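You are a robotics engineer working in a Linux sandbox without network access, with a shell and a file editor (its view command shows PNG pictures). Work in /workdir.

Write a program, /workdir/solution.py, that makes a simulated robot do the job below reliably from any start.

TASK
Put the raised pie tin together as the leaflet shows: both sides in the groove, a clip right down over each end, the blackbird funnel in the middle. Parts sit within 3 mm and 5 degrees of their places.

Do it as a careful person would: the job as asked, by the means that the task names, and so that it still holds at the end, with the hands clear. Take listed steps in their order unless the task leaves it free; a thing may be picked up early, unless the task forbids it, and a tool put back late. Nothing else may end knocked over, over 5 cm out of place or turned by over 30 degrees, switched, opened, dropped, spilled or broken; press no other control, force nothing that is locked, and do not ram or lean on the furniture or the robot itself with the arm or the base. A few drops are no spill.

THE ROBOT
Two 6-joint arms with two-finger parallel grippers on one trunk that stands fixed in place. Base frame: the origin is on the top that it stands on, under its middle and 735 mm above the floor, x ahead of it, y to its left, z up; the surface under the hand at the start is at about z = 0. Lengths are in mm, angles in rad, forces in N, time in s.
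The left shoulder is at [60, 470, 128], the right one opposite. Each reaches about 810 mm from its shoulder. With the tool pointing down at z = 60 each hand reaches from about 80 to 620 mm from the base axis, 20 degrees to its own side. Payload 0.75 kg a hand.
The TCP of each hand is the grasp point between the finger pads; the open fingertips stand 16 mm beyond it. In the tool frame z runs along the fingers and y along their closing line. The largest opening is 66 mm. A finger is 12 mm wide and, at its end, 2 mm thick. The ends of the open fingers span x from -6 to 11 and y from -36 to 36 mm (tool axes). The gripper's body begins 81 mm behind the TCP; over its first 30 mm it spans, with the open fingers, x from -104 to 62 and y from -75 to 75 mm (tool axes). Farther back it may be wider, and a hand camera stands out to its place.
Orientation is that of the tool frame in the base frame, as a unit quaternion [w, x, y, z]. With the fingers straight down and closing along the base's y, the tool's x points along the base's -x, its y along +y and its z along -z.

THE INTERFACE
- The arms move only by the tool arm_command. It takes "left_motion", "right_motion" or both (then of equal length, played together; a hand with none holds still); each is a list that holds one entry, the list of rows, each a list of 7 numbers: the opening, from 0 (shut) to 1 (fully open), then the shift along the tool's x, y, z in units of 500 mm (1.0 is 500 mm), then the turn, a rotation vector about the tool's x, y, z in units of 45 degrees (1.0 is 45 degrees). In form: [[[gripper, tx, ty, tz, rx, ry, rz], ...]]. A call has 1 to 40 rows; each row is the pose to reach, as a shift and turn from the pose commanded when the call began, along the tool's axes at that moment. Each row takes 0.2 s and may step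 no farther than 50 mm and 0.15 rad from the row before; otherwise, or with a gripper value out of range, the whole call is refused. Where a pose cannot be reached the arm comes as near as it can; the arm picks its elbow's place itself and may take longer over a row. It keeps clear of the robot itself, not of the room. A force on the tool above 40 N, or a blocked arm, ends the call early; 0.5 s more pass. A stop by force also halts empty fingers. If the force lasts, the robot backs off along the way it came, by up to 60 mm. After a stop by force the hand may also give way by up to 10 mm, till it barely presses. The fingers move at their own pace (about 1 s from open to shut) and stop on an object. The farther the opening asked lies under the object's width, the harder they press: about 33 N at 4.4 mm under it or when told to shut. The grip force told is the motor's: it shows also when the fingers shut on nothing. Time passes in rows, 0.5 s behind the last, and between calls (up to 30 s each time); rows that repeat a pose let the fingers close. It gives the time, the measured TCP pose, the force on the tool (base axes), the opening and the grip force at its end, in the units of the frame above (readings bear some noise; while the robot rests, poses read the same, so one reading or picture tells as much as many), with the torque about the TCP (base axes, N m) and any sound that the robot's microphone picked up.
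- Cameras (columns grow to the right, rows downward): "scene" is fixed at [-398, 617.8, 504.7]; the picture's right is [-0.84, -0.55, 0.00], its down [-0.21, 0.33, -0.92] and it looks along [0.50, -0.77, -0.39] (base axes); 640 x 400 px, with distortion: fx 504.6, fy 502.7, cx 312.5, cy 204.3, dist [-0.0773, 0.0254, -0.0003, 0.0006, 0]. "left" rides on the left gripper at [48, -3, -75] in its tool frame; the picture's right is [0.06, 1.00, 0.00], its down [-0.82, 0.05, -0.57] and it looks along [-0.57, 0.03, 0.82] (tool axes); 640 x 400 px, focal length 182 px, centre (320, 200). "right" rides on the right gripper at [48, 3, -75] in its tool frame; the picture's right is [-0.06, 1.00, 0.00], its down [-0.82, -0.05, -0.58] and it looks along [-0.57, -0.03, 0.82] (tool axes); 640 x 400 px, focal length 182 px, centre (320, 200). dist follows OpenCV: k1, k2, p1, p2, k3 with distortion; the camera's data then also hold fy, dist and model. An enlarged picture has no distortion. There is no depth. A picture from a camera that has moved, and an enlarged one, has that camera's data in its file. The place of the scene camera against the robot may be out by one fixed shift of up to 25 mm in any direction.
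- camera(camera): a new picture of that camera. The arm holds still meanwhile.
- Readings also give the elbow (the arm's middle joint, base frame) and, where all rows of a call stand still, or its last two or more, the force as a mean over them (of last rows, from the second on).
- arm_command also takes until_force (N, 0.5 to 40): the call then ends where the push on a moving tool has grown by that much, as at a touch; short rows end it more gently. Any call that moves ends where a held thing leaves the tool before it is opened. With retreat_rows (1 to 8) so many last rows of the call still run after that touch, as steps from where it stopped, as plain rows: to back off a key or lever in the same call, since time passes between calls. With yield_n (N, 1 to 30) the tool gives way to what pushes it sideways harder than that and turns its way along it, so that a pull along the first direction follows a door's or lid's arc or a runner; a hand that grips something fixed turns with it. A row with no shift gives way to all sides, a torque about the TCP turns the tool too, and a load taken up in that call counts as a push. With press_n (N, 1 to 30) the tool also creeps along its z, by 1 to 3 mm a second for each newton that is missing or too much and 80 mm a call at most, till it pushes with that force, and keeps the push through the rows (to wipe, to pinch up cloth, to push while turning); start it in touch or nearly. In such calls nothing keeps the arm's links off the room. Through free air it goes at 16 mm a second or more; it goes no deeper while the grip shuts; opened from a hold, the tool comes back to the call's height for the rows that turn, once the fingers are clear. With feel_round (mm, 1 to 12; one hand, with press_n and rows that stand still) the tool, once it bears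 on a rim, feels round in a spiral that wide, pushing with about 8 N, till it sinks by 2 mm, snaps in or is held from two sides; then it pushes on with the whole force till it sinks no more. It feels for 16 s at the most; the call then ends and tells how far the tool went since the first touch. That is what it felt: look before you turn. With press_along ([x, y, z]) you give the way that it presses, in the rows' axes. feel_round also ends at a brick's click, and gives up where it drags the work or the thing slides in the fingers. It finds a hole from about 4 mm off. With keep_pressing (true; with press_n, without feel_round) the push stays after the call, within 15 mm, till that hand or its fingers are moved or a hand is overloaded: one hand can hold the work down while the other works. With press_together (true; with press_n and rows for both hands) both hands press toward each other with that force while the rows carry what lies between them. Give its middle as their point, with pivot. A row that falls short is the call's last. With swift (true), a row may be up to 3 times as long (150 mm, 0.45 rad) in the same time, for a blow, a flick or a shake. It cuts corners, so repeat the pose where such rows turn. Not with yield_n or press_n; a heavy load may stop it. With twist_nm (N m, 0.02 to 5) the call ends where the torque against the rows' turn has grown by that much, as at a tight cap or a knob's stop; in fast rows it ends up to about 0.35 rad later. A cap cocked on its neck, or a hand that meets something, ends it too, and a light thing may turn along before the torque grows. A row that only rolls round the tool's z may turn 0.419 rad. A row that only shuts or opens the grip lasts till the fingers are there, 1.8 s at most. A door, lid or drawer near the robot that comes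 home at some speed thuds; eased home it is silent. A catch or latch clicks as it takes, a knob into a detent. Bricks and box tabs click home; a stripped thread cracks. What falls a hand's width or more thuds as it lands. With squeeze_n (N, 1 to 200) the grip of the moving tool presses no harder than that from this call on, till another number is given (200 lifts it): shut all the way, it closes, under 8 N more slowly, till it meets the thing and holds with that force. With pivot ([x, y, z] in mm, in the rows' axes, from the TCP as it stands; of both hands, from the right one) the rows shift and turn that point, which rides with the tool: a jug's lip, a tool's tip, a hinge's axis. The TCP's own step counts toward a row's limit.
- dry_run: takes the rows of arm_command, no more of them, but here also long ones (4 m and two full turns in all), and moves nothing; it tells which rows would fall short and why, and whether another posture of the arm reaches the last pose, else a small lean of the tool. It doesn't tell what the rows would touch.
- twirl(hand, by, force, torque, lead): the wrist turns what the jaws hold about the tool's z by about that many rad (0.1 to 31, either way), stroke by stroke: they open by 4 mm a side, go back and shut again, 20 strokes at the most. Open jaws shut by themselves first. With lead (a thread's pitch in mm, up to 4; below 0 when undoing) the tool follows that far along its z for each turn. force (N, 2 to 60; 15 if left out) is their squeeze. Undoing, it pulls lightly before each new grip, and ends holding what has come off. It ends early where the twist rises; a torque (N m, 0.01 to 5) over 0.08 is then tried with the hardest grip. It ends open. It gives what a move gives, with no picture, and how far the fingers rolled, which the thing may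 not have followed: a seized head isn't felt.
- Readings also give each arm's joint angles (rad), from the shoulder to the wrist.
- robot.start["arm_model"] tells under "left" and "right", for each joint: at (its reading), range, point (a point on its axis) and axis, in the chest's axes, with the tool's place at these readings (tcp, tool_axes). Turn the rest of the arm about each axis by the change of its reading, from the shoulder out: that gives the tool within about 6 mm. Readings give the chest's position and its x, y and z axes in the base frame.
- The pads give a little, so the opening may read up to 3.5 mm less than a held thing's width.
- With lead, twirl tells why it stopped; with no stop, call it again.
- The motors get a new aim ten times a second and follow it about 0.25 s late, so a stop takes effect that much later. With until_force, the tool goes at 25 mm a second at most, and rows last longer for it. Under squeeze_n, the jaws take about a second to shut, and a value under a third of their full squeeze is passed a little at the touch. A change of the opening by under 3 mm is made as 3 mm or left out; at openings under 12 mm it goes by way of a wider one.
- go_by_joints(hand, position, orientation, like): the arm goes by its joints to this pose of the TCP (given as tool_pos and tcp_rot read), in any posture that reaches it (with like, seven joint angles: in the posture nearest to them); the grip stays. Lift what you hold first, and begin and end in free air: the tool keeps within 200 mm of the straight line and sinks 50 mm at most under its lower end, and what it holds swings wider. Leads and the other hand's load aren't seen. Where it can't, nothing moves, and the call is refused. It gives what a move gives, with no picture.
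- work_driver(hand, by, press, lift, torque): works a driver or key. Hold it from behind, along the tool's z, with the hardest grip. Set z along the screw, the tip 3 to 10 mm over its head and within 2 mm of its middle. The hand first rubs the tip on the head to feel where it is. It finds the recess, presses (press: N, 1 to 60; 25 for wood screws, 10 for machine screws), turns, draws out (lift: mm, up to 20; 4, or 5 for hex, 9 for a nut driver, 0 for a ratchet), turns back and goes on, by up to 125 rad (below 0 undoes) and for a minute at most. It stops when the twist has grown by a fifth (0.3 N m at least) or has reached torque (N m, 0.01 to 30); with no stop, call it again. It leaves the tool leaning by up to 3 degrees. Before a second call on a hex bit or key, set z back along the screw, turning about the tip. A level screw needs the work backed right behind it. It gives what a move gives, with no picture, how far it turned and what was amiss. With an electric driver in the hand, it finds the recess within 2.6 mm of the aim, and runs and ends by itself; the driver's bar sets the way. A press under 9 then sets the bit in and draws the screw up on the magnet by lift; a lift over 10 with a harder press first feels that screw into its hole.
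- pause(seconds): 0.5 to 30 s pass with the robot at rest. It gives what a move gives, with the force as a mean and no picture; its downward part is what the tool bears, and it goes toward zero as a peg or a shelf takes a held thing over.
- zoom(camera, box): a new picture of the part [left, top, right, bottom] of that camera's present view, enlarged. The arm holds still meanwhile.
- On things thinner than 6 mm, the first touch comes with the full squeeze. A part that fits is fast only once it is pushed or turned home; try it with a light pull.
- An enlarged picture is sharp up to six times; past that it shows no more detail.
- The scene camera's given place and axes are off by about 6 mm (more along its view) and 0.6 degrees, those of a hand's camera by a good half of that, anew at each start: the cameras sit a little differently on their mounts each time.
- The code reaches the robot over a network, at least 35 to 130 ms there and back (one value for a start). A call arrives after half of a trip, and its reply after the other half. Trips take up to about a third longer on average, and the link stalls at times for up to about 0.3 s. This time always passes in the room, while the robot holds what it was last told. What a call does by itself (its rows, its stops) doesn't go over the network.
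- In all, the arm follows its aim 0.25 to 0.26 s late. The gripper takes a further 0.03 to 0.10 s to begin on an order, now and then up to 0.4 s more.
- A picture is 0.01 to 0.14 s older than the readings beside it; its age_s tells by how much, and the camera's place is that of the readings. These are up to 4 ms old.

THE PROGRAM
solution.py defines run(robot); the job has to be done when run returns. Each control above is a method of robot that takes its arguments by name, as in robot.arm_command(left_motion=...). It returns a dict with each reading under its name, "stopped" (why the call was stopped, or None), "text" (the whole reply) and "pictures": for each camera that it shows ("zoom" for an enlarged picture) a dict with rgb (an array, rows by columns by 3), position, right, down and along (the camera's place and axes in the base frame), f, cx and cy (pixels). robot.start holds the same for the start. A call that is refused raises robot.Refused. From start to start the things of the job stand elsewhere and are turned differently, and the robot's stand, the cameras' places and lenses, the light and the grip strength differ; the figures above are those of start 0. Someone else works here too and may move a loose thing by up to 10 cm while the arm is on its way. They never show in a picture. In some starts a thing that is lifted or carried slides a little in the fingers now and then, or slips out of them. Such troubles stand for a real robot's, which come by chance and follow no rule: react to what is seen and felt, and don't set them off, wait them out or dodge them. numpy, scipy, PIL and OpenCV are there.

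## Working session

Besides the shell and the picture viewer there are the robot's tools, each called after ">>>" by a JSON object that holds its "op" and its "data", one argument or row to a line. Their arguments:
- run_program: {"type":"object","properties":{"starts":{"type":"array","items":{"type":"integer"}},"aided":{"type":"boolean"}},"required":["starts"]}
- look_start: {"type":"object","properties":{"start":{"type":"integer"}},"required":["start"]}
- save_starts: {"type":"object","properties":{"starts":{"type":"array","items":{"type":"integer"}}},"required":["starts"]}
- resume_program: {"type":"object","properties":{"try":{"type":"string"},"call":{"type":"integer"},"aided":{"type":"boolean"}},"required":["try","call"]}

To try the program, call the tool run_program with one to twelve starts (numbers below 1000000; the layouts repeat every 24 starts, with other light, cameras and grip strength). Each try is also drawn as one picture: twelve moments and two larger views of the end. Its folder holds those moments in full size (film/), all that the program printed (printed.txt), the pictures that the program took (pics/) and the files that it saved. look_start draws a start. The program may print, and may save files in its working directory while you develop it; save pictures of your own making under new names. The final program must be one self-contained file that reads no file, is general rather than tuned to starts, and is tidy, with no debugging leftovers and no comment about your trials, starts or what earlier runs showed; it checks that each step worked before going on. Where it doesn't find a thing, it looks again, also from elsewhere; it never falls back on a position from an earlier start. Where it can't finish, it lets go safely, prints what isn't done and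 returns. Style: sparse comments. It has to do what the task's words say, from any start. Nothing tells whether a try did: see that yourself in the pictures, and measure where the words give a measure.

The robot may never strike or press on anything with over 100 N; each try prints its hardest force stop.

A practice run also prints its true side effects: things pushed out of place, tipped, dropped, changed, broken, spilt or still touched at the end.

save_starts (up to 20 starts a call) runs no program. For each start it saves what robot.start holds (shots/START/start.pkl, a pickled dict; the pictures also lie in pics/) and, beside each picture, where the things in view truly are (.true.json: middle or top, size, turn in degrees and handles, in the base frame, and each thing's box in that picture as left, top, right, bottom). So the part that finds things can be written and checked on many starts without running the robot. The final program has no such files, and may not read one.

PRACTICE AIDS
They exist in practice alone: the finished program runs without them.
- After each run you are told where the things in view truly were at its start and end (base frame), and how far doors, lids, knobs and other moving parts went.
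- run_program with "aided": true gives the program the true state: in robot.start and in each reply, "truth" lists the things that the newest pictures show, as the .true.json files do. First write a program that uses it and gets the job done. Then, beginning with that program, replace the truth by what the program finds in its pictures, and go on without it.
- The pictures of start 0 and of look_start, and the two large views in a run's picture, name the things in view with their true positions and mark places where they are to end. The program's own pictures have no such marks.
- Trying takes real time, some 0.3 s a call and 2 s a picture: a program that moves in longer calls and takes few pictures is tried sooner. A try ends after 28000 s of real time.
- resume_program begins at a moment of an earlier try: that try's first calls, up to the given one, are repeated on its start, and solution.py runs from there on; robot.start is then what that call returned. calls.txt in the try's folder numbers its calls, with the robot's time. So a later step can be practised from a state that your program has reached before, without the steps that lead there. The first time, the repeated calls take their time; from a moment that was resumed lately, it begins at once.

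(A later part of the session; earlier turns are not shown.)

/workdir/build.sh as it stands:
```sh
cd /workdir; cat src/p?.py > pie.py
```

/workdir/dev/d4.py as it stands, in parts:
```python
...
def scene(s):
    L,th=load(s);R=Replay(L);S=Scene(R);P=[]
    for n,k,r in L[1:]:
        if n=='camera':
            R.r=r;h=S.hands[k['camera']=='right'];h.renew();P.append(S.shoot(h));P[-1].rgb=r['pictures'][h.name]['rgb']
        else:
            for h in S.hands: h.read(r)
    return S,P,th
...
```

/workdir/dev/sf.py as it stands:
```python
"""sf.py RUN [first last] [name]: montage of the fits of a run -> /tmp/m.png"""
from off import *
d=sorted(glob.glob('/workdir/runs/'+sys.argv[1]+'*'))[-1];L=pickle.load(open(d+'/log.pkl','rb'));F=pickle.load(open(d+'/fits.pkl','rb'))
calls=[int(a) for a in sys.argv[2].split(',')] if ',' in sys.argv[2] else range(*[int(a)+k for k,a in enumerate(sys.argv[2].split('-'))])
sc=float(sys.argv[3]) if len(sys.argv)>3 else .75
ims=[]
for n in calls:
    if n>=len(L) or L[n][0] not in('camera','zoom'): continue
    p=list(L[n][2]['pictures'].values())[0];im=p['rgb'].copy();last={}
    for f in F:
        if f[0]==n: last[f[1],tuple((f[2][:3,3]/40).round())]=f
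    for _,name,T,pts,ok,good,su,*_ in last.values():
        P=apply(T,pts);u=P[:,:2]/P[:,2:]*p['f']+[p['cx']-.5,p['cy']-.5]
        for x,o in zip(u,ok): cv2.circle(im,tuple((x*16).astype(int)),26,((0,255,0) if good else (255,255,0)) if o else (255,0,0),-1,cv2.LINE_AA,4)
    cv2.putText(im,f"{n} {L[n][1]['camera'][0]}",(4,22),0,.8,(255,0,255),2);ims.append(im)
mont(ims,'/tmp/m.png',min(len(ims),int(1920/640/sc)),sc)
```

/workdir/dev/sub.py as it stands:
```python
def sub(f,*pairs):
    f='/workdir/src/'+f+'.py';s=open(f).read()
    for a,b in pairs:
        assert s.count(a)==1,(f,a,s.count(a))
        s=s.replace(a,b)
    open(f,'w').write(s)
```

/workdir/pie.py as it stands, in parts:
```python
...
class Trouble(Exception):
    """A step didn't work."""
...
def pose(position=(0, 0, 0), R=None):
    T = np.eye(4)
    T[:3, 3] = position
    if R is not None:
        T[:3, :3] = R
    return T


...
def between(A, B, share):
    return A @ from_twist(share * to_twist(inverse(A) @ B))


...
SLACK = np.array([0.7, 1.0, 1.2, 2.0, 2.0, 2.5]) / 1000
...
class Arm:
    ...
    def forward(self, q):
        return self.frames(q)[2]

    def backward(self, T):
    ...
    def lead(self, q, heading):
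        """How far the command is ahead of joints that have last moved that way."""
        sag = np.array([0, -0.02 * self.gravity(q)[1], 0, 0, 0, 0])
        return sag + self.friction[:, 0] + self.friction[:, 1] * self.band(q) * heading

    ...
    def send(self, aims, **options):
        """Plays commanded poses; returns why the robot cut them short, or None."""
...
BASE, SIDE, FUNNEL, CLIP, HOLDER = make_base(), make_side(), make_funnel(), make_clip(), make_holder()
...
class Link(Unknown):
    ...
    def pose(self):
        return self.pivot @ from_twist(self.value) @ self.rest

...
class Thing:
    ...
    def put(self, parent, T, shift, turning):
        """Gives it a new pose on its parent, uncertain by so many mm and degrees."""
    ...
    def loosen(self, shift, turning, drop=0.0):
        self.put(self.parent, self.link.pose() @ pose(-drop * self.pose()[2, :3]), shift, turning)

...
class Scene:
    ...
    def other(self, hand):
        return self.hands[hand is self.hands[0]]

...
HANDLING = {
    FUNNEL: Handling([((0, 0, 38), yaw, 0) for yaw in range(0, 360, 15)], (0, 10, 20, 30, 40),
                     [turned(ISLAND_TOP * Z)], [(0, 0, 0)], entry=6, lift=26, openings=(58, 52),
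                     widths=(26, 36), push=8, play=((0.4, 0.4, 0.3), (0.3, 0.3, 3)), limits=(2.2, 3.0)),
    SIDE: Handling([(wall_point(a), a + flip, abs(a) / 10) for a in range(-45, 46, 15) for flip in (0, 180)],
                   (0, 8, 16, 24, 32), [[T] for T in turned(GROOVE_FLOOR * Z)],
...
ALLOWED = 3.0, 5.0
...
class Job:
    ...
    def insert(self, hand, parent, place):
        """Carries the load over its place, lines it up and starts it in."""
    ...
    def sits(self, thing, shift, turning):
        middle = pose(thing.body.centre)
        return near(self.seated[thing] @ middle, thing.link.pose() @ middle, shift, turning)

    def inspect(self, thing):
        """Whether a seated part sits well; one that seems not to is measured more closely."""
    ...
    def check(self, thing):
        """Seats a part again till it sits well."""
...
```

```bash
cd /workdir && grep -n -B14 -A2 "TROUBLE" runs/022_start70/trace.txt | grep -v -e sigma -e err | cut -c1-150 | head -40; echo; grep -n -B14 -A2 "TROUBLE" runs/022_start49/trace.txt | grep -v -e sigma -e err | cut -c1-150 | head -40
```

```text
20- 39    look right 618 base:True funnel:True fu29/38s3 fu33/43s1
23- 39    staged 31.5 [ 0.4  0.3 -0.4 -0.1  0.7  0. ]
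24- 41    look left 182 base:True funnel:True fu86/124s1 fu87/124s0
27- 44    settle 3 [[-0.3, 0.9, -0.3]]
28- 45    down [ 1.2 -0.8  6.8] [-1.1  5.  -0.4]
29- 46    down [ 1.5 -2.3  6.9] [-0.4 -0.4  0.3]
30- 47    down [ 1.5 -2.8  6.4] [ 1.1 -3.7  6.4]
31- 48    down [ 1.2 -2.8  6.3] [ 1.6 -3.9  8.6]
32- 50    pressed 6.3 [ 3.6  0.6  6.6  0.3 -1.4  0.4]
33: 50 TROUBLE the funnel doesn't go in
34- 51    deliver base [ 0.  0. 11.]
35- 54    look left 182 base:True funnel:True fu91/124s0 fu90/124s0

65- 79    staged 2.7 [-0.9  0.5 -0.7 -0.2 -0.4 -1.4]
66- 82    look right 182 base:True side:True si13/17s0 si13/17s0
69- 84    look left 584 base:True side:True si105/147s2 si105/147s0
72- 84    settle 0 [[0.2, 0.2, 0.1], [0.2, 0.0, -0.1], [0.1, -0.1, -0.1]]
73- 85    down [0.8 1.2 8.8] [-1.7 -2.9 -0.8]
74- 86    down [0.3 2.7 8.1] [-0.7 -0.2 -0.5]
75- 87    down [1.9 3.1 7.4] [-0.4  0.9  1.5]
76- 88    down [1.9 3.1 7. ] [0.3 3.6 8.3]
77- 90    pressed 7.0 [ 0.3 -4.1  7.6 -1.1 -0.5 -0.1]
78: 90 TROUBLE the side doesn't go in
79- 91    deliver base [0. 0. 4.]
80- 94    look right 182 base:True side:True si17/17s0
```

View /workdir/start0/pics/000_scene.png

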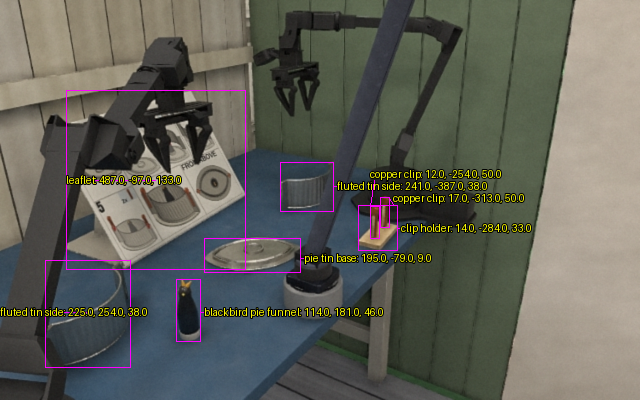

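```bash
cd /workdir && cp -r src src022 && cat > /tmp/e.py <<'EOF'
import sys; sys.path.insert(0,'/workdir/dev')
from sub import sub
sub('p1',('''    def grip(self, opening):
''','''    def nudge(self, shift):
        """Adds a small shift to the command, and whatever each joint lacks to overcome its friction."""
        step, command = self.backward(pose(shift) @ self.forward(self.q)) - self.q, self.backward(self.aim)
        heading = np.sign(step) * (np.abs(step) > SLACK)
        lacking = np.maximum(heading * (self.q + self.lead(self.q, 0.8 * heading) - command), 0)
        aim = self.forward(command + step + heading * lacking)
        return self.send([between(self.aim, aim, 0.5), aim, aim])

    def grip(self, opening):
'''))
sub('p8',('''            aim = pose([*(0.6 * miss[:2]).clip(-1.5, 1.5), -np.clip(left, 1, step)]) @ hand.aim
            if hand.send([between(hand.aim, aim, 0.5), aim, aim]):
''','''            if hand.nudge([*(0.6 * miss[:2]).clip(-1.5, 1.5), -np.clip(left, 1, step)]):
'''),
('''        if scene.base in things:
            things +=''','''        if origin in self.seated:
            things +='''),
('''        for other in self.seated:
            if other.body is not FUNNEL and other is not thing:
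                other.loosen(*HANDLING[other.body].play)
''','''        for other, place in self.seated.items():
            if other.body is not FUNNEL and other is not thing:
                other.put(self.scene.base, place if other.body is SIDE else other.link.pose(), *HANDLING[other.body].play)
'''),
('''        for thing in reversed(list(self.seated)[:-1]):
            if thing.body is CLIP:
                self.check(thing)
            elif not self.sits(thing, *ALLOWED) and not self.inspect(thing) and not self.sits(thing, *ALLOWED):
                raise Trouble(f"the {thing.name} doesn't sit in its place")
''','''        """The second clip may have shifted the first one."""
        self.check(next(thing for thing in self.seated if thing.body is CLIP))
'''))
EOF
python /tmp/e.py && sh build.sh && python -c "import pie" && cat dev/d6.py | head -30 && cat solution.py
cat > dev/dn.py <<'EOF'
"""dn.py RUN: lateral miss in the press steps"""
import sys,glob,re,numpy as np
for pre in sys.argv[1:]:
    free,ends={},{}
    for d in sorted(glob.glob(f'/workdir/runs/{pre}*')):
        name=None;rows=[]
        for l in open(d+'/trace.txt'):
            w=l.split()
            if len(w)>2 and w[1] in('funnel','side','clip') and w[2] in('left','right'): name=w[1]
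            if len(w)>1 and w[1]=='down':
                v=[float(x) for x in re.findall(r'-?\d+\.\d*',l)][:6];rows.append(v)
            elif rows:
                r=np.array(rows);lat=np.hypot(r[:,0],r[:,1]);free.setdefault(name,[]).append((lat[0],lat[1:4].max(initial=0),lat[-1],len(r),r[-1,5]));rows=[]
    for k,v in free.items():
        v=np.array(v);print(pre,k,len(v),'mean first/max3/last/steps/force',v.mean(0).round(2),'max',v.max(0).round(1))
EOF
python dev/dn.py 022
```

```text
from off import *
import pie
from d4 import Replay
ROOMS=pickle.load(open('rooms.pkl','rb'))
def truescene(s):
    L,th=load(s);J=Job(Replay(L));S=J.scene;th=list(th)
    for t in S.things:
        for k,(b,T) in enumerate(th):
            if b is t.body: t.put(None,T,.5,.5);del th[k];break
    for h in S.hands: h.q=home(h)
    S.room[:,1]=ROOMS[s-24]
    return J
def desc(g): return f"{np.arcsin(np.clip(g[2,0],-1,1))/DEG:.0f}"
def sim(J,bodies=(FUNNEL,SIDE,CLIP),paths=True):
    S=J.scene;o=''
    for body in bodies:
        hd=HANDLING[body]
        for _ in range(5):
            things=[t for t in S.things if t.body is body and t not in J.seated]
            if not things: break
            try: t,h,g,(parent,poses)=J.plan(things,J.free_places(body))
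            except Trouble: o+=f' | {things[0].name} NONE';break
            for x in S.hands: x.q=home(x);x.width=66
            r=Space(S,h).route(h.joints(backed(t.pose()@g))) if paths else 1;take=hd.taking(h,t.pose(),g)
            h.q=take[-1];h.width=10;h.held=t;t.put(h,inverse(g),1,1);pl=plan_delivery(S,h,parent,poses)
            c=Space(S,h).carry(h.joints(frame(parent)@hd.staging(pl)@g)) if paths else [h.q]
            sl=30/strain(take+hd.giving(h,frame(parent)@pl,g))-2
            o+=f' | {t.name[0]}{h.name[0]}{desc(g)} '+(f'x{g[0,3]:.0f} ' if body is SIDE and abs(g[0,3])>1 else '')+('F ' if body is CLIP and g[2,3]>65 else '')+(f's{sl:.0f} ' if sl<20 else '')+('REST ' if parent is not S.base else '')+('NOROUTE ' if r is None else '')+('NOCARRY' if c is None else f'h{max((h.tool(q)@inverse(g))[2,3] for q in c):.0f}'*paths+('J' if max(tilt(h.tool(q)@inverse(g)) for q in c)>.02 else ''))
            h.held=None;t.put(parent,pl,1,1);h.q=home(h)
            if parent is S.base: J.seated[t]=pl
import sys;sys.path[:0]=['/workdir/dev']
from devrun import run
022 funnel 13 mean first/max3/last/steps/force [0.89 1.31 0.77 8.15 6.5 ] max [ 1.5  3.2  3.  15.   9.4]
022 side 27 mean first/max3/last/steps/force [0.72 0.96 0.79 6.19 4.97] max [ 1.6  3.6  3.6 11.   8.4]
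022 clip 51 mean first/max3/last/steps/force [ 0.77  1.4   0.76 10.35  5.57] max [ 1.7  3.8  1.8 18.  20.7]
```

>>> {"op": "run_program", "data": {
  "starts": [71,72,73,74,75,76,77,78,79,80,81,82],
  "aided": true
}}

```text
start 71: the program ran to its end; ended at 658 s after 338 calls; force stops 0; side effects: none; picture: runs/023_start71/film.png
truly, at the start (base frame, mm): pie tin base middle [203.0, 114.0, 9.0], turned 69.0 degrees; fluted tin side middle [299.0, 364.0, 38.0], turned -155.0 degrees; fluted tin side middle [261.0, -233.0, 38.0], turned 56.0 degrees; copper clip middle [49.0, -212.0, 50.0], turned -110.0 degrees; blackbird pie funnel middle [34.0, 315.0, 46.0], turned 6.0 degrees; leaflet middle [501.0, -12.0, 133.0], turned -80.0 degrees; clip holder middle [59.0, -184.0, 33.0], turned -110.0 degrees
truly, at the end (base frame, mm): pie tin base middle [203.0, 114.0, 9.0], turned 69.0 degrees; fluted tin side middle [180.0, 123.0, 42.0], turned 69.0 degrees; fluted tin side middle [226.0, 105.0, 42.0], turned -111.0 degrees; copper clip middle [235.0, 198.0, 63.0], turned 70.0 degrees; copper clip middle [172.0, 29.0, 63.0], turned -111.0 degrees; blackbird pie funnel middle [203.0, 114.0, 57.0], turned 70.0 degrees; clip holder middle [59.0, -184.0, 33.0], turned -109.0 degrees
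the first side: the left hand stopped: stopped in row 9 (left hand): the force on the tool changed by as much as was asked; the commanded pose now lies on the row's line, as far along as the tool got
the second side: the side slipped out

start 72: the program ran to its end; ended at 573 s after 292 calls; force stops 0; side effects: none; picture: runs/023_start72/film.png
truly, at the start (base frame, mm): pie tin base middle [195.0, -79.0, 9.0], turned 46.0 degrees; fluted tin side middle [225.0, 254.0, 38.0], turned 112.0 degrees; fluted tin side middle [241.0, -387.0, 38.0], turned 82.0 degrees; copper clip middle [12.0, -254.0, 50.0], turned -85.0 degrees; copper clip middle [17.0, -313.0, 50.0], turned -85.0 degrees; blackbird pie funnel middle [114.0, 181.0, 46.0], turned -60.0 degrees
truly, at the end (base frame, mm): pie tin base middle [195.0, -79.0, 9.0], turned 46.0 degrees; fluted tin side middle [177.0, -61.0, 42.0], turned 46.0 degrees; fluted tin side middle [213.0, -96.0, 42.0], turned -134.0 degrees; copper clip middle [133.0, -143.0, 63.0], turned -134.0 degrees; copper clip middle [258.0, -14.0, 63.0], turned -134.0 degrees; blackbird pie funnel middle [195.0, -80.0, 57.0], turned 46.0 degrees; clip holder middle [16.0, -283.0, 33.0], turned -86.0 degrees; leaflet middle [487.0, -97.0, 133.0], turned -84.0 degrees

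start 73: the program ran to its end; ended at 573 s after 282 calls; force stops 0; side effects: none; picture: runs/023_start73/film.png
truly, at the start (base frame, mm): pie tin base middle [192.0, -72.0, 9.0], turned -31.0 degrees; fluted tin side middle [122.0, 303.0, 38.0], turned 51.0 degrees; fluted tin side middle [244.0, -338.0, 38.0], turned -55.0 degrees; copper clip middle [92.0, -271.0, 50.0], turned -77.0 degrees; copper clip middle [106.0, -329.0, 50.0], turned -77.0 degrees; blackbird pie funnel middle [22.0, 123.0, 46.0], turned 103.0 degrees; leaflet middle [492.0, 2.0, 133.0], turned -97.0 degrees; clip holder middle [99.0, -300.0, 33.0], turned -77.0 degrees
truly, at the end (base frame, mm): pie tin base middle [192.0, -73.0, 9.0], turned -31.0 degrees; fluted tin side middle [205.0, -51.0, 42.0], turned -31.0 degrees; fluted tin side middle [179.0, -93.0, 42.0], turned 149.0 degrees; copper clip middle [115.0, -25.0, 63.0], turned 148.0 degrees; copper clip middle [271.0, -119.0, 63.0], turned 149.0 degrees; blackbird pie funnel middle [192.0, -73.0, 57.0], turned 149.0 degrees; clip holder middle [100.0, -300.0, 33.0], turned -77.0 degrees

start 74: the program ran to its end; ended at 628 s after 321 calls; force stops 0; side effects: none; picture: runs/023_start74/film.png
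truly, at the start (base frame, mm): pie tin base middle [252.0, -57.0, 9.0], turned -27.0 degrees; fluted tin side middle [182.0, 149.0, 38.0], turned -6.0 degrees; fluted tin side middle [255.0, -292.0, 38.0], turned 35.0 degrees; copper clip middle [46.0, -173.0, 50.0], turned -119.0 degrees; blackbird pie funnel middle [47.0, 225.0, 46.0], turned 107.0 degrees; leaflet middle [517.0, -13.0, 133.0], turned -84.0 degrees; clip holder middle [60.0, -147.0, 33.0], turned -119.0 degrees
truly, at the end (base frame, mm): pie tin base middle [252.0, -56.0, 9.0], turned -27.0 degrees; fluted tin side middle [263.0, -34.0, 42.0], turned -26.0 degrees; fluted tin side middle [241.0, -78.0, 42.0], turned 154.0 degrees; copper clip middle [171.0, -16.0, 63.0], turned 154.0 degrees; copper clip middle [331.0, -96.0, 63.0], turned -26.0 degrees; blackbird pie funnel middle [252.0, -57.0, 57.0], turned -28.0 degrees; clip holder middle [60.0, -147.0, 33.0], turned -119.0 degrees
the second clip: can't make out the clip

start 75: the program ran to its end; ended at 593 s after 298 calls; force stops 0; side effects: none; picture: runs/023_start75/film.png
truly, at the start (base frame, mm): pie tin base middle [143.0, 24.0, 9.0], turned -88.0 degrees; fluted tin side middle [242.0, 297.0, 38.0], turned -70.0 degrees; fluted tin side middle [233.0, -200.0, 38.0], turned -76.0 degrees; copper clip middle [75.0, -181.0, 50.0], turned -114.0 degrees; copper clip middle [51.0, -236.0, 50.0], turned -114.0 degrees; blackbird pie funnel middle [34.0, 84.0, 46.0], turned -105.0 degrees; clip holder middle [63.0, -209.0, 33.0], turned -114.0 degrees
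truly, at the end (base frame, mm): pie tin base middle [143.0, 24.0, 9.0], turned -88.0 degrees; fluted tin side middle [118.0, 24.0, 42.0], turned 92.0 degrees; fluted tin side middle [168.0, 24.0, 42.0], turned -88.0 degrees; copper clip middle [145.0, -67.0, 63.0], turned -88.0 degrees; copper clip middle [140.0, 114.0, 63.0], turned 92.0 degrees; blackbird pie funnel middle [143.0, 24.0, 57.0], turned -86.0 degrees; clip holder middle [63.0, -209.0, 33.0], turned -114.0 degrees
the second side: the side hangs too low

start 76: the program ran to its end; ended at 668 s after 329 calls; force stops 0; side effects: none; picture: runs/023_start76/film.png
truly, at the start (base frame, mm): pie tin base middle [201.0, 31.0, 9.0], turned -145.0 degrees; fluted tin side middle [85.0, 340.0, 38.0], turned 7.0 degrees; fluted tin side middle [310.0, -195.0, 38.0], turned 32.0 degrees; copper clip middle [83.0, -237.0, 50.0], turned -94.0 degrees; blackbird pie funnel middle [95.0, 200.0, 46.0], turned -108.0 degrees; leaflet middle [499.0, 123.0, 133.0], turned -82.0 degrees; clip holder middle [86.0, -207.0, 33.0], turned -94.0 degrees
truly, at the end (base frame, mm): pie tin base middle [202.0, 31.0, 9.0], turned -145.0 degrees; fluted tin side middle [217.0, 10.0, 42.0], turned -145.0 degrees; fluted tin side middle [188.0, 51.0, 42.0], turned 35.0 degrees; copper clip middle [129.0, -22.0, 63.0], turned 36.0 degrees; copper clip middle [276.0, 82.0, 63.0], turned 35.0 degrees; blackbird pie funnel middle [203.0, 30.0, 57.0], turned 35.0 degrees; clip holder middle [85.0, -207.0, 33.0], turned -94.0 degrees; leaflet middle [499.0, 123.0, 133.0], turned -82.0 degrees
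the first clip: can't make out the clip

start 77: the program ran to its end; ended at 645 s after 308 calls; force stops 0; side effects: none; picture: runs/023_start77/film.png
truly, at the start (base frame, mm): pie tin base middle [192.0, 84.0, 9.0], turned -30.0 degrees; fluted tin side middle [199.0, 319.0, 38.0], turned 51.0 degrees; fluted tin side middle [195.0, -313.0, 38.0], turned -74.0 degrees; blackbird pie funnel middle [13.0, 192.0, 46.0], turned 51.0 degrees; clip holder middle [68.0, -237.0, 33.0], turned -106.0 degrees; leaflet middle [506.0, 55.0, 133.0], turned -93.0 degrees
truly, at the end (base frame, mm): pie tin base middle [193.0, 83.0, 9.0], turned -30.0 degrees; fluted tin side middle [205.0, 105.0, 42.0], turned -29.0 degrees; fluted tin side middle [181.0, 62.0, 42.0], turned 151.0 degrees; copper clip middle [115.0, 127.0, 63.0], turned -30.0 degrees; copper clip middle [270.0, 40.0, 63.0], turned 151.0 degrees; blackbird pie funnel middle [193.0, 83.0, 57.0], turned 150.0 degrees; clip holder middle [66.0, -236.0, 33.0], turned -105.0 degrees
the second clip: can't make out the clip

start 78: the program ran to its end; ended at 518 s after 272 calls; force stops 0; side effects: none; picture: runs/023_start78/film.png
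truly, at the start (base frame, mm): pie tin base middle [172.0, -115.0, 9.0], turned 10.0 degrees; fluted tin side middle [233.0, 135.0, 38.0], turned 36.0 degrees; fluted tin side middle [296.0, -346.0, 38.0], turned -90.0 degrees; copper clip middle [72.0, -264.0, 50.0], turned -63.0 degrees; copper clip middle [99.0, -318.0, 50.0], turned -63.0 degrees; blackbird pie funnel middle [106.0, 7.0, 46.0], turned -55.0 degrees; clip holder middle [86.0, -291.0, 33.0], turned -63.0 degrees
truly, at the end (base frame, mm): pie tin base middle [172.0, -114.0, 9.0], turned 10.0 degrees; fluted tin side middle [168.0, -89.0, 42.0], turned 10.0 degrees; fluted tin side middle [177.0, -138.0, 42.0], turned -170.0 degrees; copper clip middle [83.0, -129.0, 63.0], turned 10.0 degrees; copper clip middle [261.0, -97.0, 63.0], turned 10.0 degrees; blackbird pie funnel middle [172.0, -113.0, 57.0], turned 10.0 degrees; clip holder middle [86.0, -291.0, 33.0], turned -63.0 degrees

start 79: the program ran to its end; ended at 629 s after 315 calls; force stops 0; side effects: none; picture: runs/023_start79/film.png
truly, at the start (base frame, mm): pie tin base middle [156.0, 22.0, 9.0], turned 77.0 degrees; fluted tin side middle [301.0, 399.0, 38.0], turned -146.0 degrees; fluted tin side middle [242.0, -248.0, 38.0], turned 112.0 degrees; copper clip middle [89.0, -143.0, 50.0], turned -89.0 degrees; copper clip middle [90.0, -203.0, 50.0], turned -89.0 degrees; blackbird pie funnel middle [18.0, 110.0, 46.0], turned 149.0 degrees
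truly, at the end (base frame, mm): pie tin base middle [156.0, 21.0, 9.0], turned 78.0 degrees; fluted tin side middle [132.0, 26.0, 42.0], turned 78.0 degrees; fluted tin side middle [180.0, 16.0, 42.0], turned -102.0 degrees; copper clip middle [175.0, 108.0, 63.0], turned -103.0 degrees; copper clip middle [138.0, -66.0, 63.0], turned -102.0 degrees; blackbird pie funnel middle [156.0, 21.0, 57.0], turned -104.0 degrees; clip holder middle [90.0, -173.0, 33.0], turned -89.0 degrees
the first side: the side slipped out

start 80: the program ran to its end; ended at 631 s after 320 calls; force stops 0; side effects: none; picture: runs/023_start80/film.png
truly, at the start (base frame, mm): pie tin base middle [174.0, -47.0, 9.0], turned -174.0 degrees; fluted tin side middle [178.0, -282.0, 38.0], turned 88.0 degrees; fluted tin side middle [105.0, 301.0, 38.0], turned -165.0 degrees; copper clip middle [228.0, 116.0, 50.0], turned 102.0 degrees; copper clip middle [216.0, 175.0, 50.0], turned 102.0 degrees; blackbird pie funnel middle [317.0, -231.0, 46.0], turned -104.0 degrees; clip holder middle [222.0, 146.0, 33.0], turned 102.0 degrees
truly, at the end (base frame, mm): pie tin base middle [174.0, -47.0, 9.0], turned -174.0 degrees; fluted tin side middle [176.0, -72.0, 42.0], turned -174.0 degrees; fluted tin side middle [171.0, -23.0, 42.0], turned 6.0 degrees; copper clip middle [84.0, -56.0, 63.0], turned 5.0 degrees; copper clip middle [264.0, -38.0, 63.0], turned 6.0 degrees; blackbird pie funnel middle [174.0, -47.0, 57.0], turned 7.0 degrees; clip holder middle [223.0, 146.0, 33.0], turned 102.0 degrees
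the second side: the side isn't between the fingers
the second side: the side isn't where it was

start 81: the program ran to its end; ended at 680 s after 358 calls; force stops 0; side effects: none; picture: runs/023_start81/film.png
truly, at the start (base frame, mm): pie tin base middle [228.0, -79.0, 9.0], turned 162.0 degrees; fluted tin side middle [138.0, 211.0, 38.0], turned -93.0 degrees; fluted tin side middle [316.0, -317.0, 38.0], turned 113.0 degrees; copper clip middle [66.0, -236.0, 50.0], turned -124.0 degrees; copper clip middle [32.0, -286.0, 50.0], turned -124.0 degrees; blackbird pie funnel middle [90.0, 73.0, 46.0], turned 0.0 degrees; clip holder middle [49.0, -261.0, 33.0], turned -124.0 degrees
truly, at the end (base frame, mm): pie tin base middle [229.0, -79.0, 9.0], turned 162.0 degrees; fluted tin side middle [237.0, -55.0, 42.0], turned -18.0 degrees; fluted tin side middle [221.0, -102.0, 42.0], turned 162.0 degrees; copper clip middle [143.0, -50.0, 63.0], turned -17.0 degrees; copper clip middle [315.0, -106.0, 63.0], turned -18.0 degrees; blackbird pie funnel middle [229.0, -79.0, 57.0], turned -21.0 degrees; clip holder middle [49.0, -261.0, 33.0], turned -125.0 degrees
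the second side: the side slipped out

start 82: the program ran to its end; ended at 658 s after 344 calls; force stops 0; side effects: none; picture: runs/023_start82/film.png
truly, at the start (base frame, mm): pie tin base middle [219.0, 49.0, 9.0], turned 73.0 degrees; fluted tin side middle [354.0, 312.0, 38.0], turned -13.0 degrees; fluted tin side middle [288.0, -298.0, 38.0], turned 74.0 degrees; copper clip middle [154.0, -188.0, 50.0], turned -83.0 degrees; copper clip middle [161.0, -247.0, 50.0], turned -83.0 degrees; clip holder middle [157.0, -217.0, 33.0], turned -83.0 degrees; leaflet middle [477.0, -13.0, 133.0], turned -93.0 degrees
truly, at the end (base frame, mm): pie tin base middle [220.0, 48.0, 9.0], turned 73.0 degrees; fluted tin side middle [243.0, 40.0, 42.0], turned -107.0 degrees; fluted tin side middle [196.0, 56.0, 42.0], turned 73.0 degrees; copper clip middle [193.0, -38.0, 63.0], turned -107.0 degrees; copper clip middle [246.0, 132.0, 63.0], turned 72.0 degrees; blackbird pie funnel middle [220.0, 48.0, 57.0], turned 74.0 degrees; clip holder middle [157.0, -217.0, 33.0], turned -83.0 degrees
```

```bash
cd /workdir && python dev/ev.py 023; python dev/dn.py 023; for s in 74 76 77; do echo "== $s"; grep -B16 "TROUBLE" runs/023_start$s/trace.txt | grep -v -e ' down' | sed 's/   */ /g' | cut -c1-150 | tail -16; done
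```

```text
 71 C+(-0.1,0.2,0|1,0) C-(-0.5,-1.5,0|0,0) F(0.0,0.0,0|1,0) S+(0.2,0.2,0|0,0) S-(-0.2,-0.2,0|0,0)
 72 C+(0.5,-0.2,0|0,0) C-(0.9,0.1,0|0,0) F(-0.7,-0.7,0|0,0) S+(0.4,1.0,0|0,0) S-(0.3,-0.3,0|0,0)
 73 C+(1.4,1.3,0|0,0) C-(-0.7,1.5,0|-1,0) F(0.0,0.0,0|0,0) S+(-0.2,1.1,0|0,0) S-(-0.8,0.7,0|0,0)
 74 C+(-1.5,0.2,0|1,0) C-(-0.3,-1.1,0|1,0) F(0.5,-0.9,0|-1,0) S+(-0.2,0.1,0|1,0) S-(0.2,-0.1,0|1,0)
 75 C+(1.0,-1.2,0|0,0) C-(-0.0,0.1,0|0,0) F(0.0,0.0,0|2,0) S+(0.9,0.5,0|0,0) S-(-0.9,-0.5,0|0,0)
 76 C+(0.2,1.5,0|1,0) C-(0.1,0.7,0|0,0) F(-0.2,1.4,0|0,0) S+(-0.2,1.3,0|0,0) S-(-0.0,0.1,0|0,0)
 77 C+(-1.8,1.3,0|1,0) C-(0.5,-0.9,0|0,0) F(0.0,0.0,0|0,0) S+(-0.6,0.6,0|1,0) S-(0.1,0.3,0|1,0)
 78 C+(0.6,1.3,0|0,0) C-(-0.3,0.7,0|0,0) F(0.2,1.0,0|0,0) S+(0.4,0.8,0|0,0) S-(0.8,-0.0,0|0,0)
 79 C+(-1.0,-0.5,0|-1,0) C-(1.2,-0.5,0|0,0) F(0.0,0.0,0|-2,0) S+(-0.1,0.0,0|0,0) S-(0.1,-0.0,0|0,0)
 80 C+(0.4,-0.5,0|-1,0) C-(-0.4,0.5,0|0,0) F(0.0,0.0,0|1,0) S+(0.6,0.6,0|0,0) S-(0.5,0.3,0|0,0)
 81 C+(0.8,-1.0,0|1,0) C-(-0.1,-0.9,0|0,0) F(0.0,0.0,0|-3,0) S+(0.5,-0.2,0|0,0) S-(-0.2,-0.8,0|0,0)
 82 C+(-2.1,-0.3,0|-1,0) C-(-0.1,0.7,0|0,0) F(0.0,0.0,0|1,0) S+(0.6,0.8,0|0,0) S-(-0.9,0.2,0|0,0)
023 funnel 13 mean first/max3/last/steps/force [0.73 0.84 0.49 5.38 6.33] max [ 1.6  1.3  1.   7.  10. ]
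023 side 24 mean first/max3/last/steps/force [0.69 0.92 0.52 5.67 3.55] max [ 1.7  1.6  1.  16.   9.6]
023 clip 51 mean first/max3/last/steps/force [0.79 1.01 0.6  9.47 5.55] max [ 1.9  2.9  1.5 19.  15.3]
== 74
257 look left 807 base:True clip:True cl32/32s2
 err clip[1.2 0.5 0.2 0.6]t0 base[ 0.3 0.9 -0.5 0. ]t0
257 sigma 1.86
259 look left 643 base:True clip:True cl32/32s1
 err clip[1.1 0.5 0.2 0.8]t0 base[ 0.3 1.3 -0.5 -0.1]t0
259 sigma 1.79
261 look left 637 base:True clip:True cl41/41s1
 err clip[ 1.2 0.5 -0.6 0.8]t0 base[ 0.2 1.2 -0.5 -0.1]t0
261 sigma 1.75
263 look left 844 base:True clip:True cl38/38s1
 err clip[ 0.2 0.5 -0.5 0.7]t0 base[ 0.1 1.3 -0.5 -0.1]t0
263 sigma 1.74
265 look left 943 base:True clip:True cl42/43s2
 err clip[ 0.3 0.6 -0.3 0.7]t0 base[ 0.2 1.4 -0.5 -0.2]t0
265 sigma 1.73
265 TROUBLE can't make out the clip
== 76
198 look left 864 base:True clip:None
 err clip[-0.7 1.5 -0.6 0.6]t0 base[-0.2 2.3 -0.5 0.6]t0
198 sigma 1.96
200 look left 960 base:True clip:True cl51/58s2
 err clip[-0.8 1.6 -1. 0.7]t0 base[-0.6 2.6 -0.5 0.7]t0
200 sigma 1.78
202 look left 952 base:True clip:True cl33/43s2 cl38/45s1
 err clip[-0.7 0.6 -0.8 0.7]t0 base[-0.6 2.8 -0.5 0.8]t0
202 sigma 1.72
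204 look left 955 base:True clip:True cl59/61s2
 err clip[-0.7 0.7 -0.6 0.9]t0 base[-0.6 2.9 -0.5 0.8]t0
204 sigma 1.7
206 look left 864 base:True clip:True cl58/64s2
 err clip[-0.8 0.8 -0.6 1.1]t0 base[-0.6 3. -0.5 0.8]t0
206 sigma 1.69
206 TROUBLE can't make out the clip
== 77
237 look right 1084 base:None side:True side:True clip:True si47/47s1 si14/14s0 cl64/64s2
 err clip[-5.8 -0.1 0.6 0.2]t1 base[-6.7 -1. -0.5 0.7]t0
237 sigma 1.81
239 look right 1084 base:None side:True side:None clip:True si40/40s1 cl49/56s2
 err clip[-5.6 0. -0.1 0.3]t1 base[-6.7 -0.9 -0.5 0.6]t0
239 sigma 1.77
241 look right 1096 base:None side:True side:None clip:True si46/46s1 cl46/53s2
 err clip[-5.6 1. -0. 0.6]t1 base[-6.7 -0.8 -0.5 0.6]t0
241 sigma 1.76
243 look right 1084 base:None side:True side:None clip:True si44/44s1 cl58/61s1
 err clip[-5.5 1.1 -0.1 0.7]t1 base[-6.7 -0.8 -0.5 0.6]t0
243 sigma 1.75
245 look right 1084 base:None side:True side:True clip:True si46/46s1 si17/17s0 cl59/59s1
 err clip[-5.5 1.1 -0. 0.8]t1 base[-6.6 -0.8 -0.5 0.6]t0
245 sigma 1.65
245 TROUBLE can't make out the clip
```

```bash
cd /workdir && sed 's/   */ /g' runs/023_start74/trace.txt | awk '$1+0>=240 && $1+0<=290' | grep -v -e ' down' | cut -c1-130 | head -50; python dev/sf.py 023_start74 255-265 0.6
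```

```text
241 look left 1084 base:None side:True side:True clip:True si26/28s1 si17/22s2 si16/22s0 cl36/44s2
241 sigma 0.68
241 settle 0 [[-0.3, 0.3, -0.2]]
255 look right 490 base:None clip:True cl60/63s1
255 sigma 2.85
257 look left 807 base:True clip:True cl32/32s2
257 sigma 1.86
259 look left 643 base:True clip:True cl32/32s1
259 sigma 1.79
261 look left 637 base:True clip:True cl41/41s1
261 sigma 1.75
263 look left 844 base:True clip:True cl38/38s1
263 sigma 1.74
265 look left 943 base:True clip:True cl42/43s2
265 sigma 1.73
265 TROUBLE can't make out the clip
266 deliver base [90. 0. 29.]
272 look right 648 base:True side:None side:True clip:True si11/19s1 si12/14s2 cl88/91s1
272 sigma 1.29
274 look left 1096 base:None side:True side:True clip:True si42/52s1 si17/20s1 cl56/60s1
274 sigma 0.94
276 look left 1084 base:None side:True side:True clip:True si33/41s1 si23/32s2 si25/31s1 cl55/62s1
276 sigma 0.82
276 staged 14.9 [-0.2 0.1 0.2 0.1 0.6 0. ]
278 look right 646 base:True side:None side:None clip:True si10/15s2 si12/18s0 cl85/91s1
278 sigma 0.9
280 look left 1084 base:None side:True side:True clip:True si25/29s0 si18/23s1 si13/26s1 cl59/60s1
280 sigma 0.79
283 settle 3 [[0.1, -0.1, 0.1]]
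```

View /tmp/m.png

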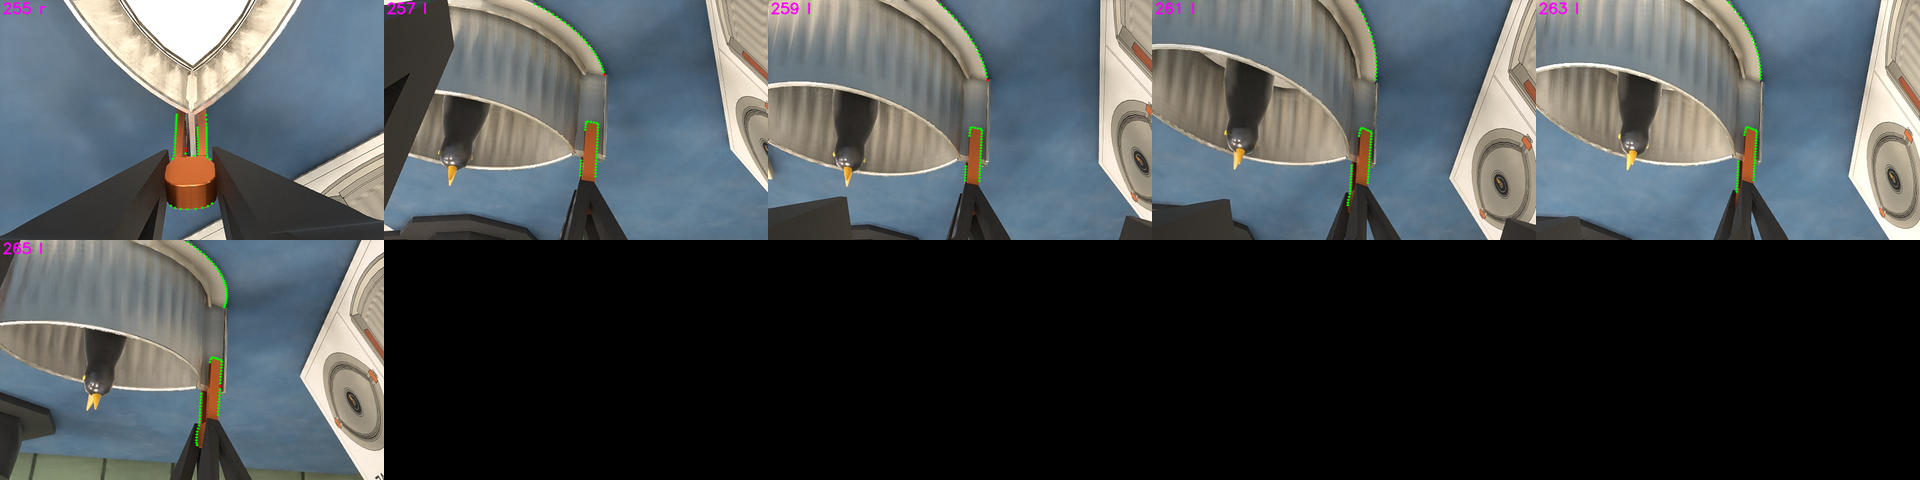

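```bash
cd /workdir && sed 's/   */ /g' runs/023_start77/trace.txt | awk '$1+0>=225 && $1+0<=270' | grep -v -e ' down' | cut -c1-130 | head -40; python dev/sf.py 023_start77 233-256 0.6
```

```text
235 look left 861 base:True side:None side:None clip:True cl20/24s1
235 sigma 2.58
237 look right 1084 base:None side:True side:True clip:True si47/47s1 si14/14s0 cl64/64s2
237 sigma 1.81
239 look right 1084 base:None side:True side:None clip:True si40/40s1 cl49/56s2
239 sigma 1.77
241 look right 1096 base:None side:True side:None clip:True si46/46s1 cl46/53s2
241 sigma 1.76
243 look right 1084 base:None side:True side:None clip:True si44/44s1 cl58/61s1
243 sigma 1.75
245 look right 1084 base:None side:True side:True clip:True si46/46s1 si17/17s0 cl59/59s1
245 sigma 1.65
245 TROUBLE can't make out the clip
245 deliver base [90. 0. 29.]
248 look left 874 base:True side:None side:None clip:True cl19/26s1 cl16/16s1
248 sigma 1.92
250 look right 1086 base:None side:True side:True clip:True si48/48s1 si16/16s0 cl62/62s2
250 sigma 1.69
252 look right 1084 base:None side:True side:None clip:True si39/39s1 cl60/60s1
252 sigma 1.65
254 look right 1084 base:None side:True side:True clip:True si52/52s1 si43/53s1 cl75/77s1
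254 sigma 1.0
254 staged 14.8 [-0.5 0.1 0.2 -0. -0.1 -0.2]
256 look left 875 base:True side:None side:None clip:True cl21/22s1
256 sigma 0.96
258 look right 1086 base:None side:True side:True clip:True si44/46s1 si37/53s1 si32/36s1 cl72/74s1
258 sigma 8.3
260 look right 1084 base:None side:True side:True clip:True si19/22s2 si15/15s1 cl96/103s2
260 sigma 1.36
262 look right 1084 base:None side:True side:True clip:True si34/37s0 si21/34s2 si11/17s0 cl42/47s2
262 sigma 1.0
264 settle 2 [[0.1, 0.7, -0.5]]
```

View /tmp/m.png

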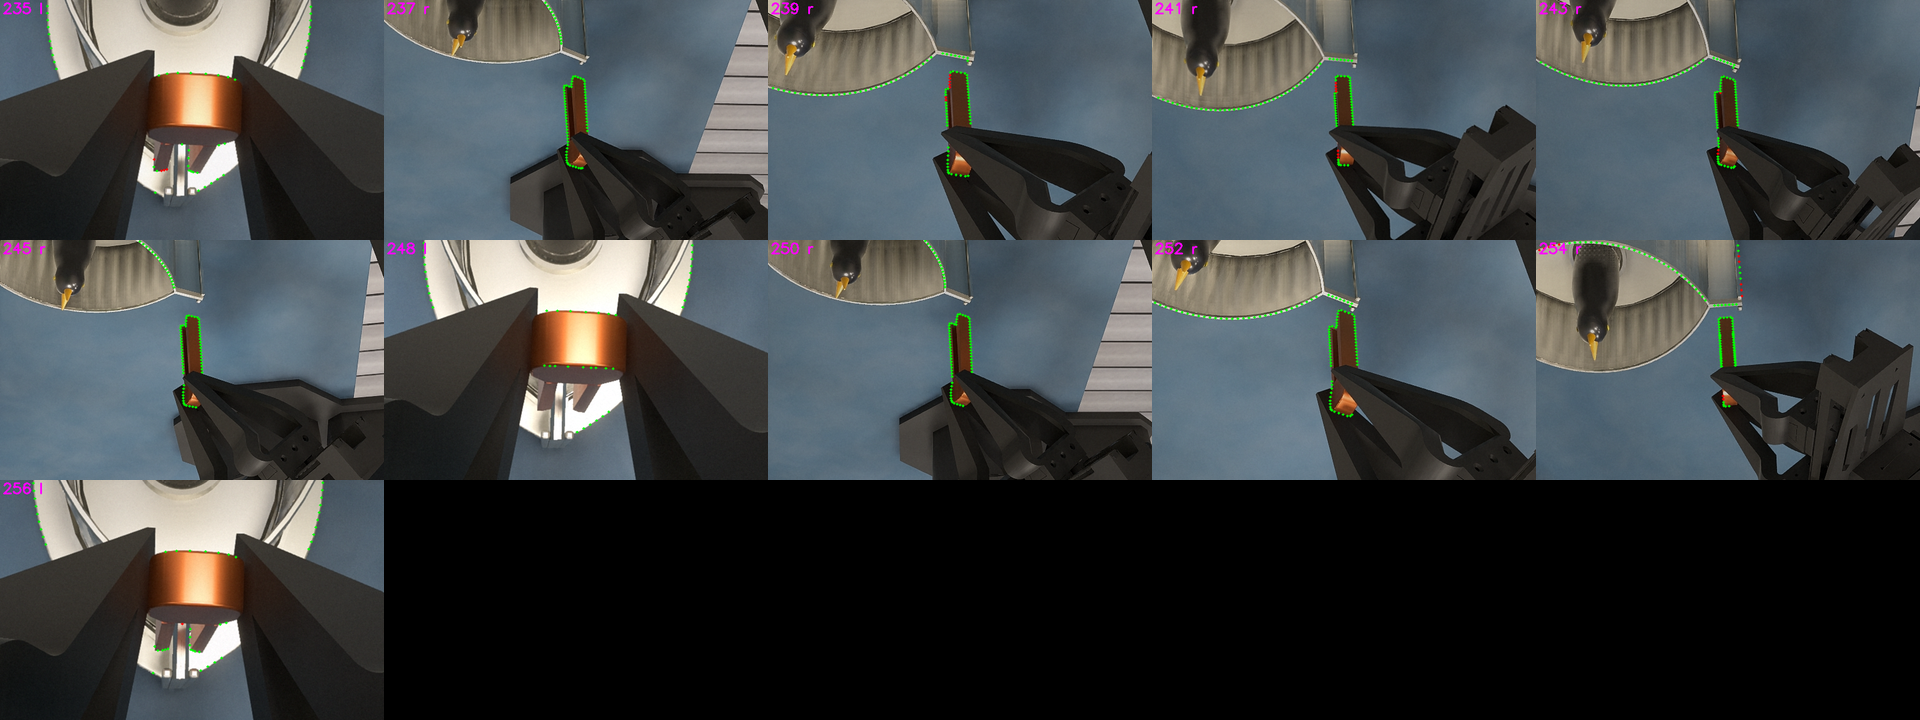

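```bash
cd /workdir && for s in 71 75 80; do echo "== $s"; grep -B9 -A3 "TROUBLE" runs/023_start$s/trace.txt | grep -v -e ' down' -e sigma | sed 's/   */ /g; s/ [a-z]*\( holder\)\?:None//g' | cut -c1-140 ; done
```

```text
== 71
 55 look left 448 base:True funnel:True fu63/88s1 fu61/84s0
 err funnel[-3.9 -1.7 0.1 -0.1]t0 base[-3.9 -2.6 -0.5 0.4]t0
 55 result funnel [ 0. 0. 0.1 0.2 -0.1 0.4]
 55 side left [ 0. 48. 72.] 0 base
 58 reviewed si74/77s1
 59 look left 271 side:True si72/77s1
 err side[-5.2 -0.9 -0.5 0.6]t0
 64 TROUBLE the left hand stopped: stopped in row 9 (left hand): the force on the tool changed by as much as was asked; the commanded pose n
 67 side left [ 0. 48. 72.] -8 base
 69 reviewed si0/78s0 si5/73s3 si101/129s1
 69 side left [ 0. 48. 72.] -8 base
--
124 look right 182 side:True si64/67s2
 err side[-3. -2.2 -0.5 0. ]t0
125 settle 1 [[0.0, 0.1, 0.6]]
126 gripped 2.8 [-0.4 -0. 1. -0. 0. -0. ]
128 look right 182 side:True si25/26s4
 err side[-3.8 -3. 0.5 2.4]t1
128 lifted 2.8 [ 3.6 0.4 0.5 -1. -0.7 3.4]
128 deliver base [0. 0. 4.]
131 TROUBLE the side slipped out
150 searched [-604. 704.] 8 [('side', True)] si44/47s1 si89/115s1 si60/71s1 si90/115s1 si62/71s1 si88/115s1
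150 side right [45. 36. 72.] 16 base
153 reviewed si40/46s1 si79/80s1
== 75
 err side[-1.7 -1.5 17. -2.8]t8 base[-0.4 -0.4 -0.5 -0. ]t0
127 look right 313 base:True side:True si89/115s3 si80/117s1 si91/116s2 si91/116s3 si20/99s4 si12/20s1
 err side[-0.3 0.3 0.1 -1.2]t8 base[-0.3 -0.7 -0.5 0. ]t0
129 look right 494 base:True side:True si89/115s1 si90/115s0
 err side[-0.4 -0.1 -0.1 -1. ]t8 base[-0.4 -0.9 -0.5 0.1]t0
129 staged 2.3 [-5.2 -0.5 4.1 -0.1 8.6 -1.8]
129 TROUBLE the side hangs too low
130 deliver base [0. 0. 4.]
133 look left 247 base:True side:True si13/20s1 si17/20s0
 err side[-0.9 1. -0.8 -0.8]t0 base[-0.4 -1.1 -0.5 0.1]t0
== 80
 96 result side [ 0.6 -0.2 0.1 -0.1 -0.1 -0.4]
 96 side left [ 0. 48. 72.] -32 base
100 reviewed si78/85s2 si52/53s1 fu53/81s2 fu63/81s1 cl72/76s2 cl65/67s2
101 look left 325 side:True si81/85s1
 err side[ 2.2 2.6 -0.5 -0.1]t0
105 look left 263 side:False si0/50s0 si3/45s1
 err side[-63.8 9.6 -0.5 -0.1]t0
105 TROUBLE the side isn't between the fingers
108 side left [ 0. 48. 72.] -24 base
110 reviewed si38/43s1 fu39/54s2 fu44/53s2 cl81/94s2 cl42/47s5 cl39/41s1
111 look left 306 side:False si2/86s0 si2/68s2
 err side[-63.7 9.5 -0.5 -0.1]t0
113 look right 510
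 err side[-63.7 9.5 -0.5 -0.1]t0
115 look right 1084 side:False si2/138s0 si4/138s1
 err side[-63.7 9.5 -0.5 -0.1]t0
115 TROUBLE the side isn't where it was
132 searched [-704. 600.] 8 [('side', True), ('leaflet', False)] si37/44s1 si82/82s1 si124/135s1 si37/44s1 si82/82s1 si37/44s1
132 side left [ 0. 48. 72.] 16 base
135 reviewed cl54/65s2 si89/94s1 cl70/72s2 cl76/76s3
```

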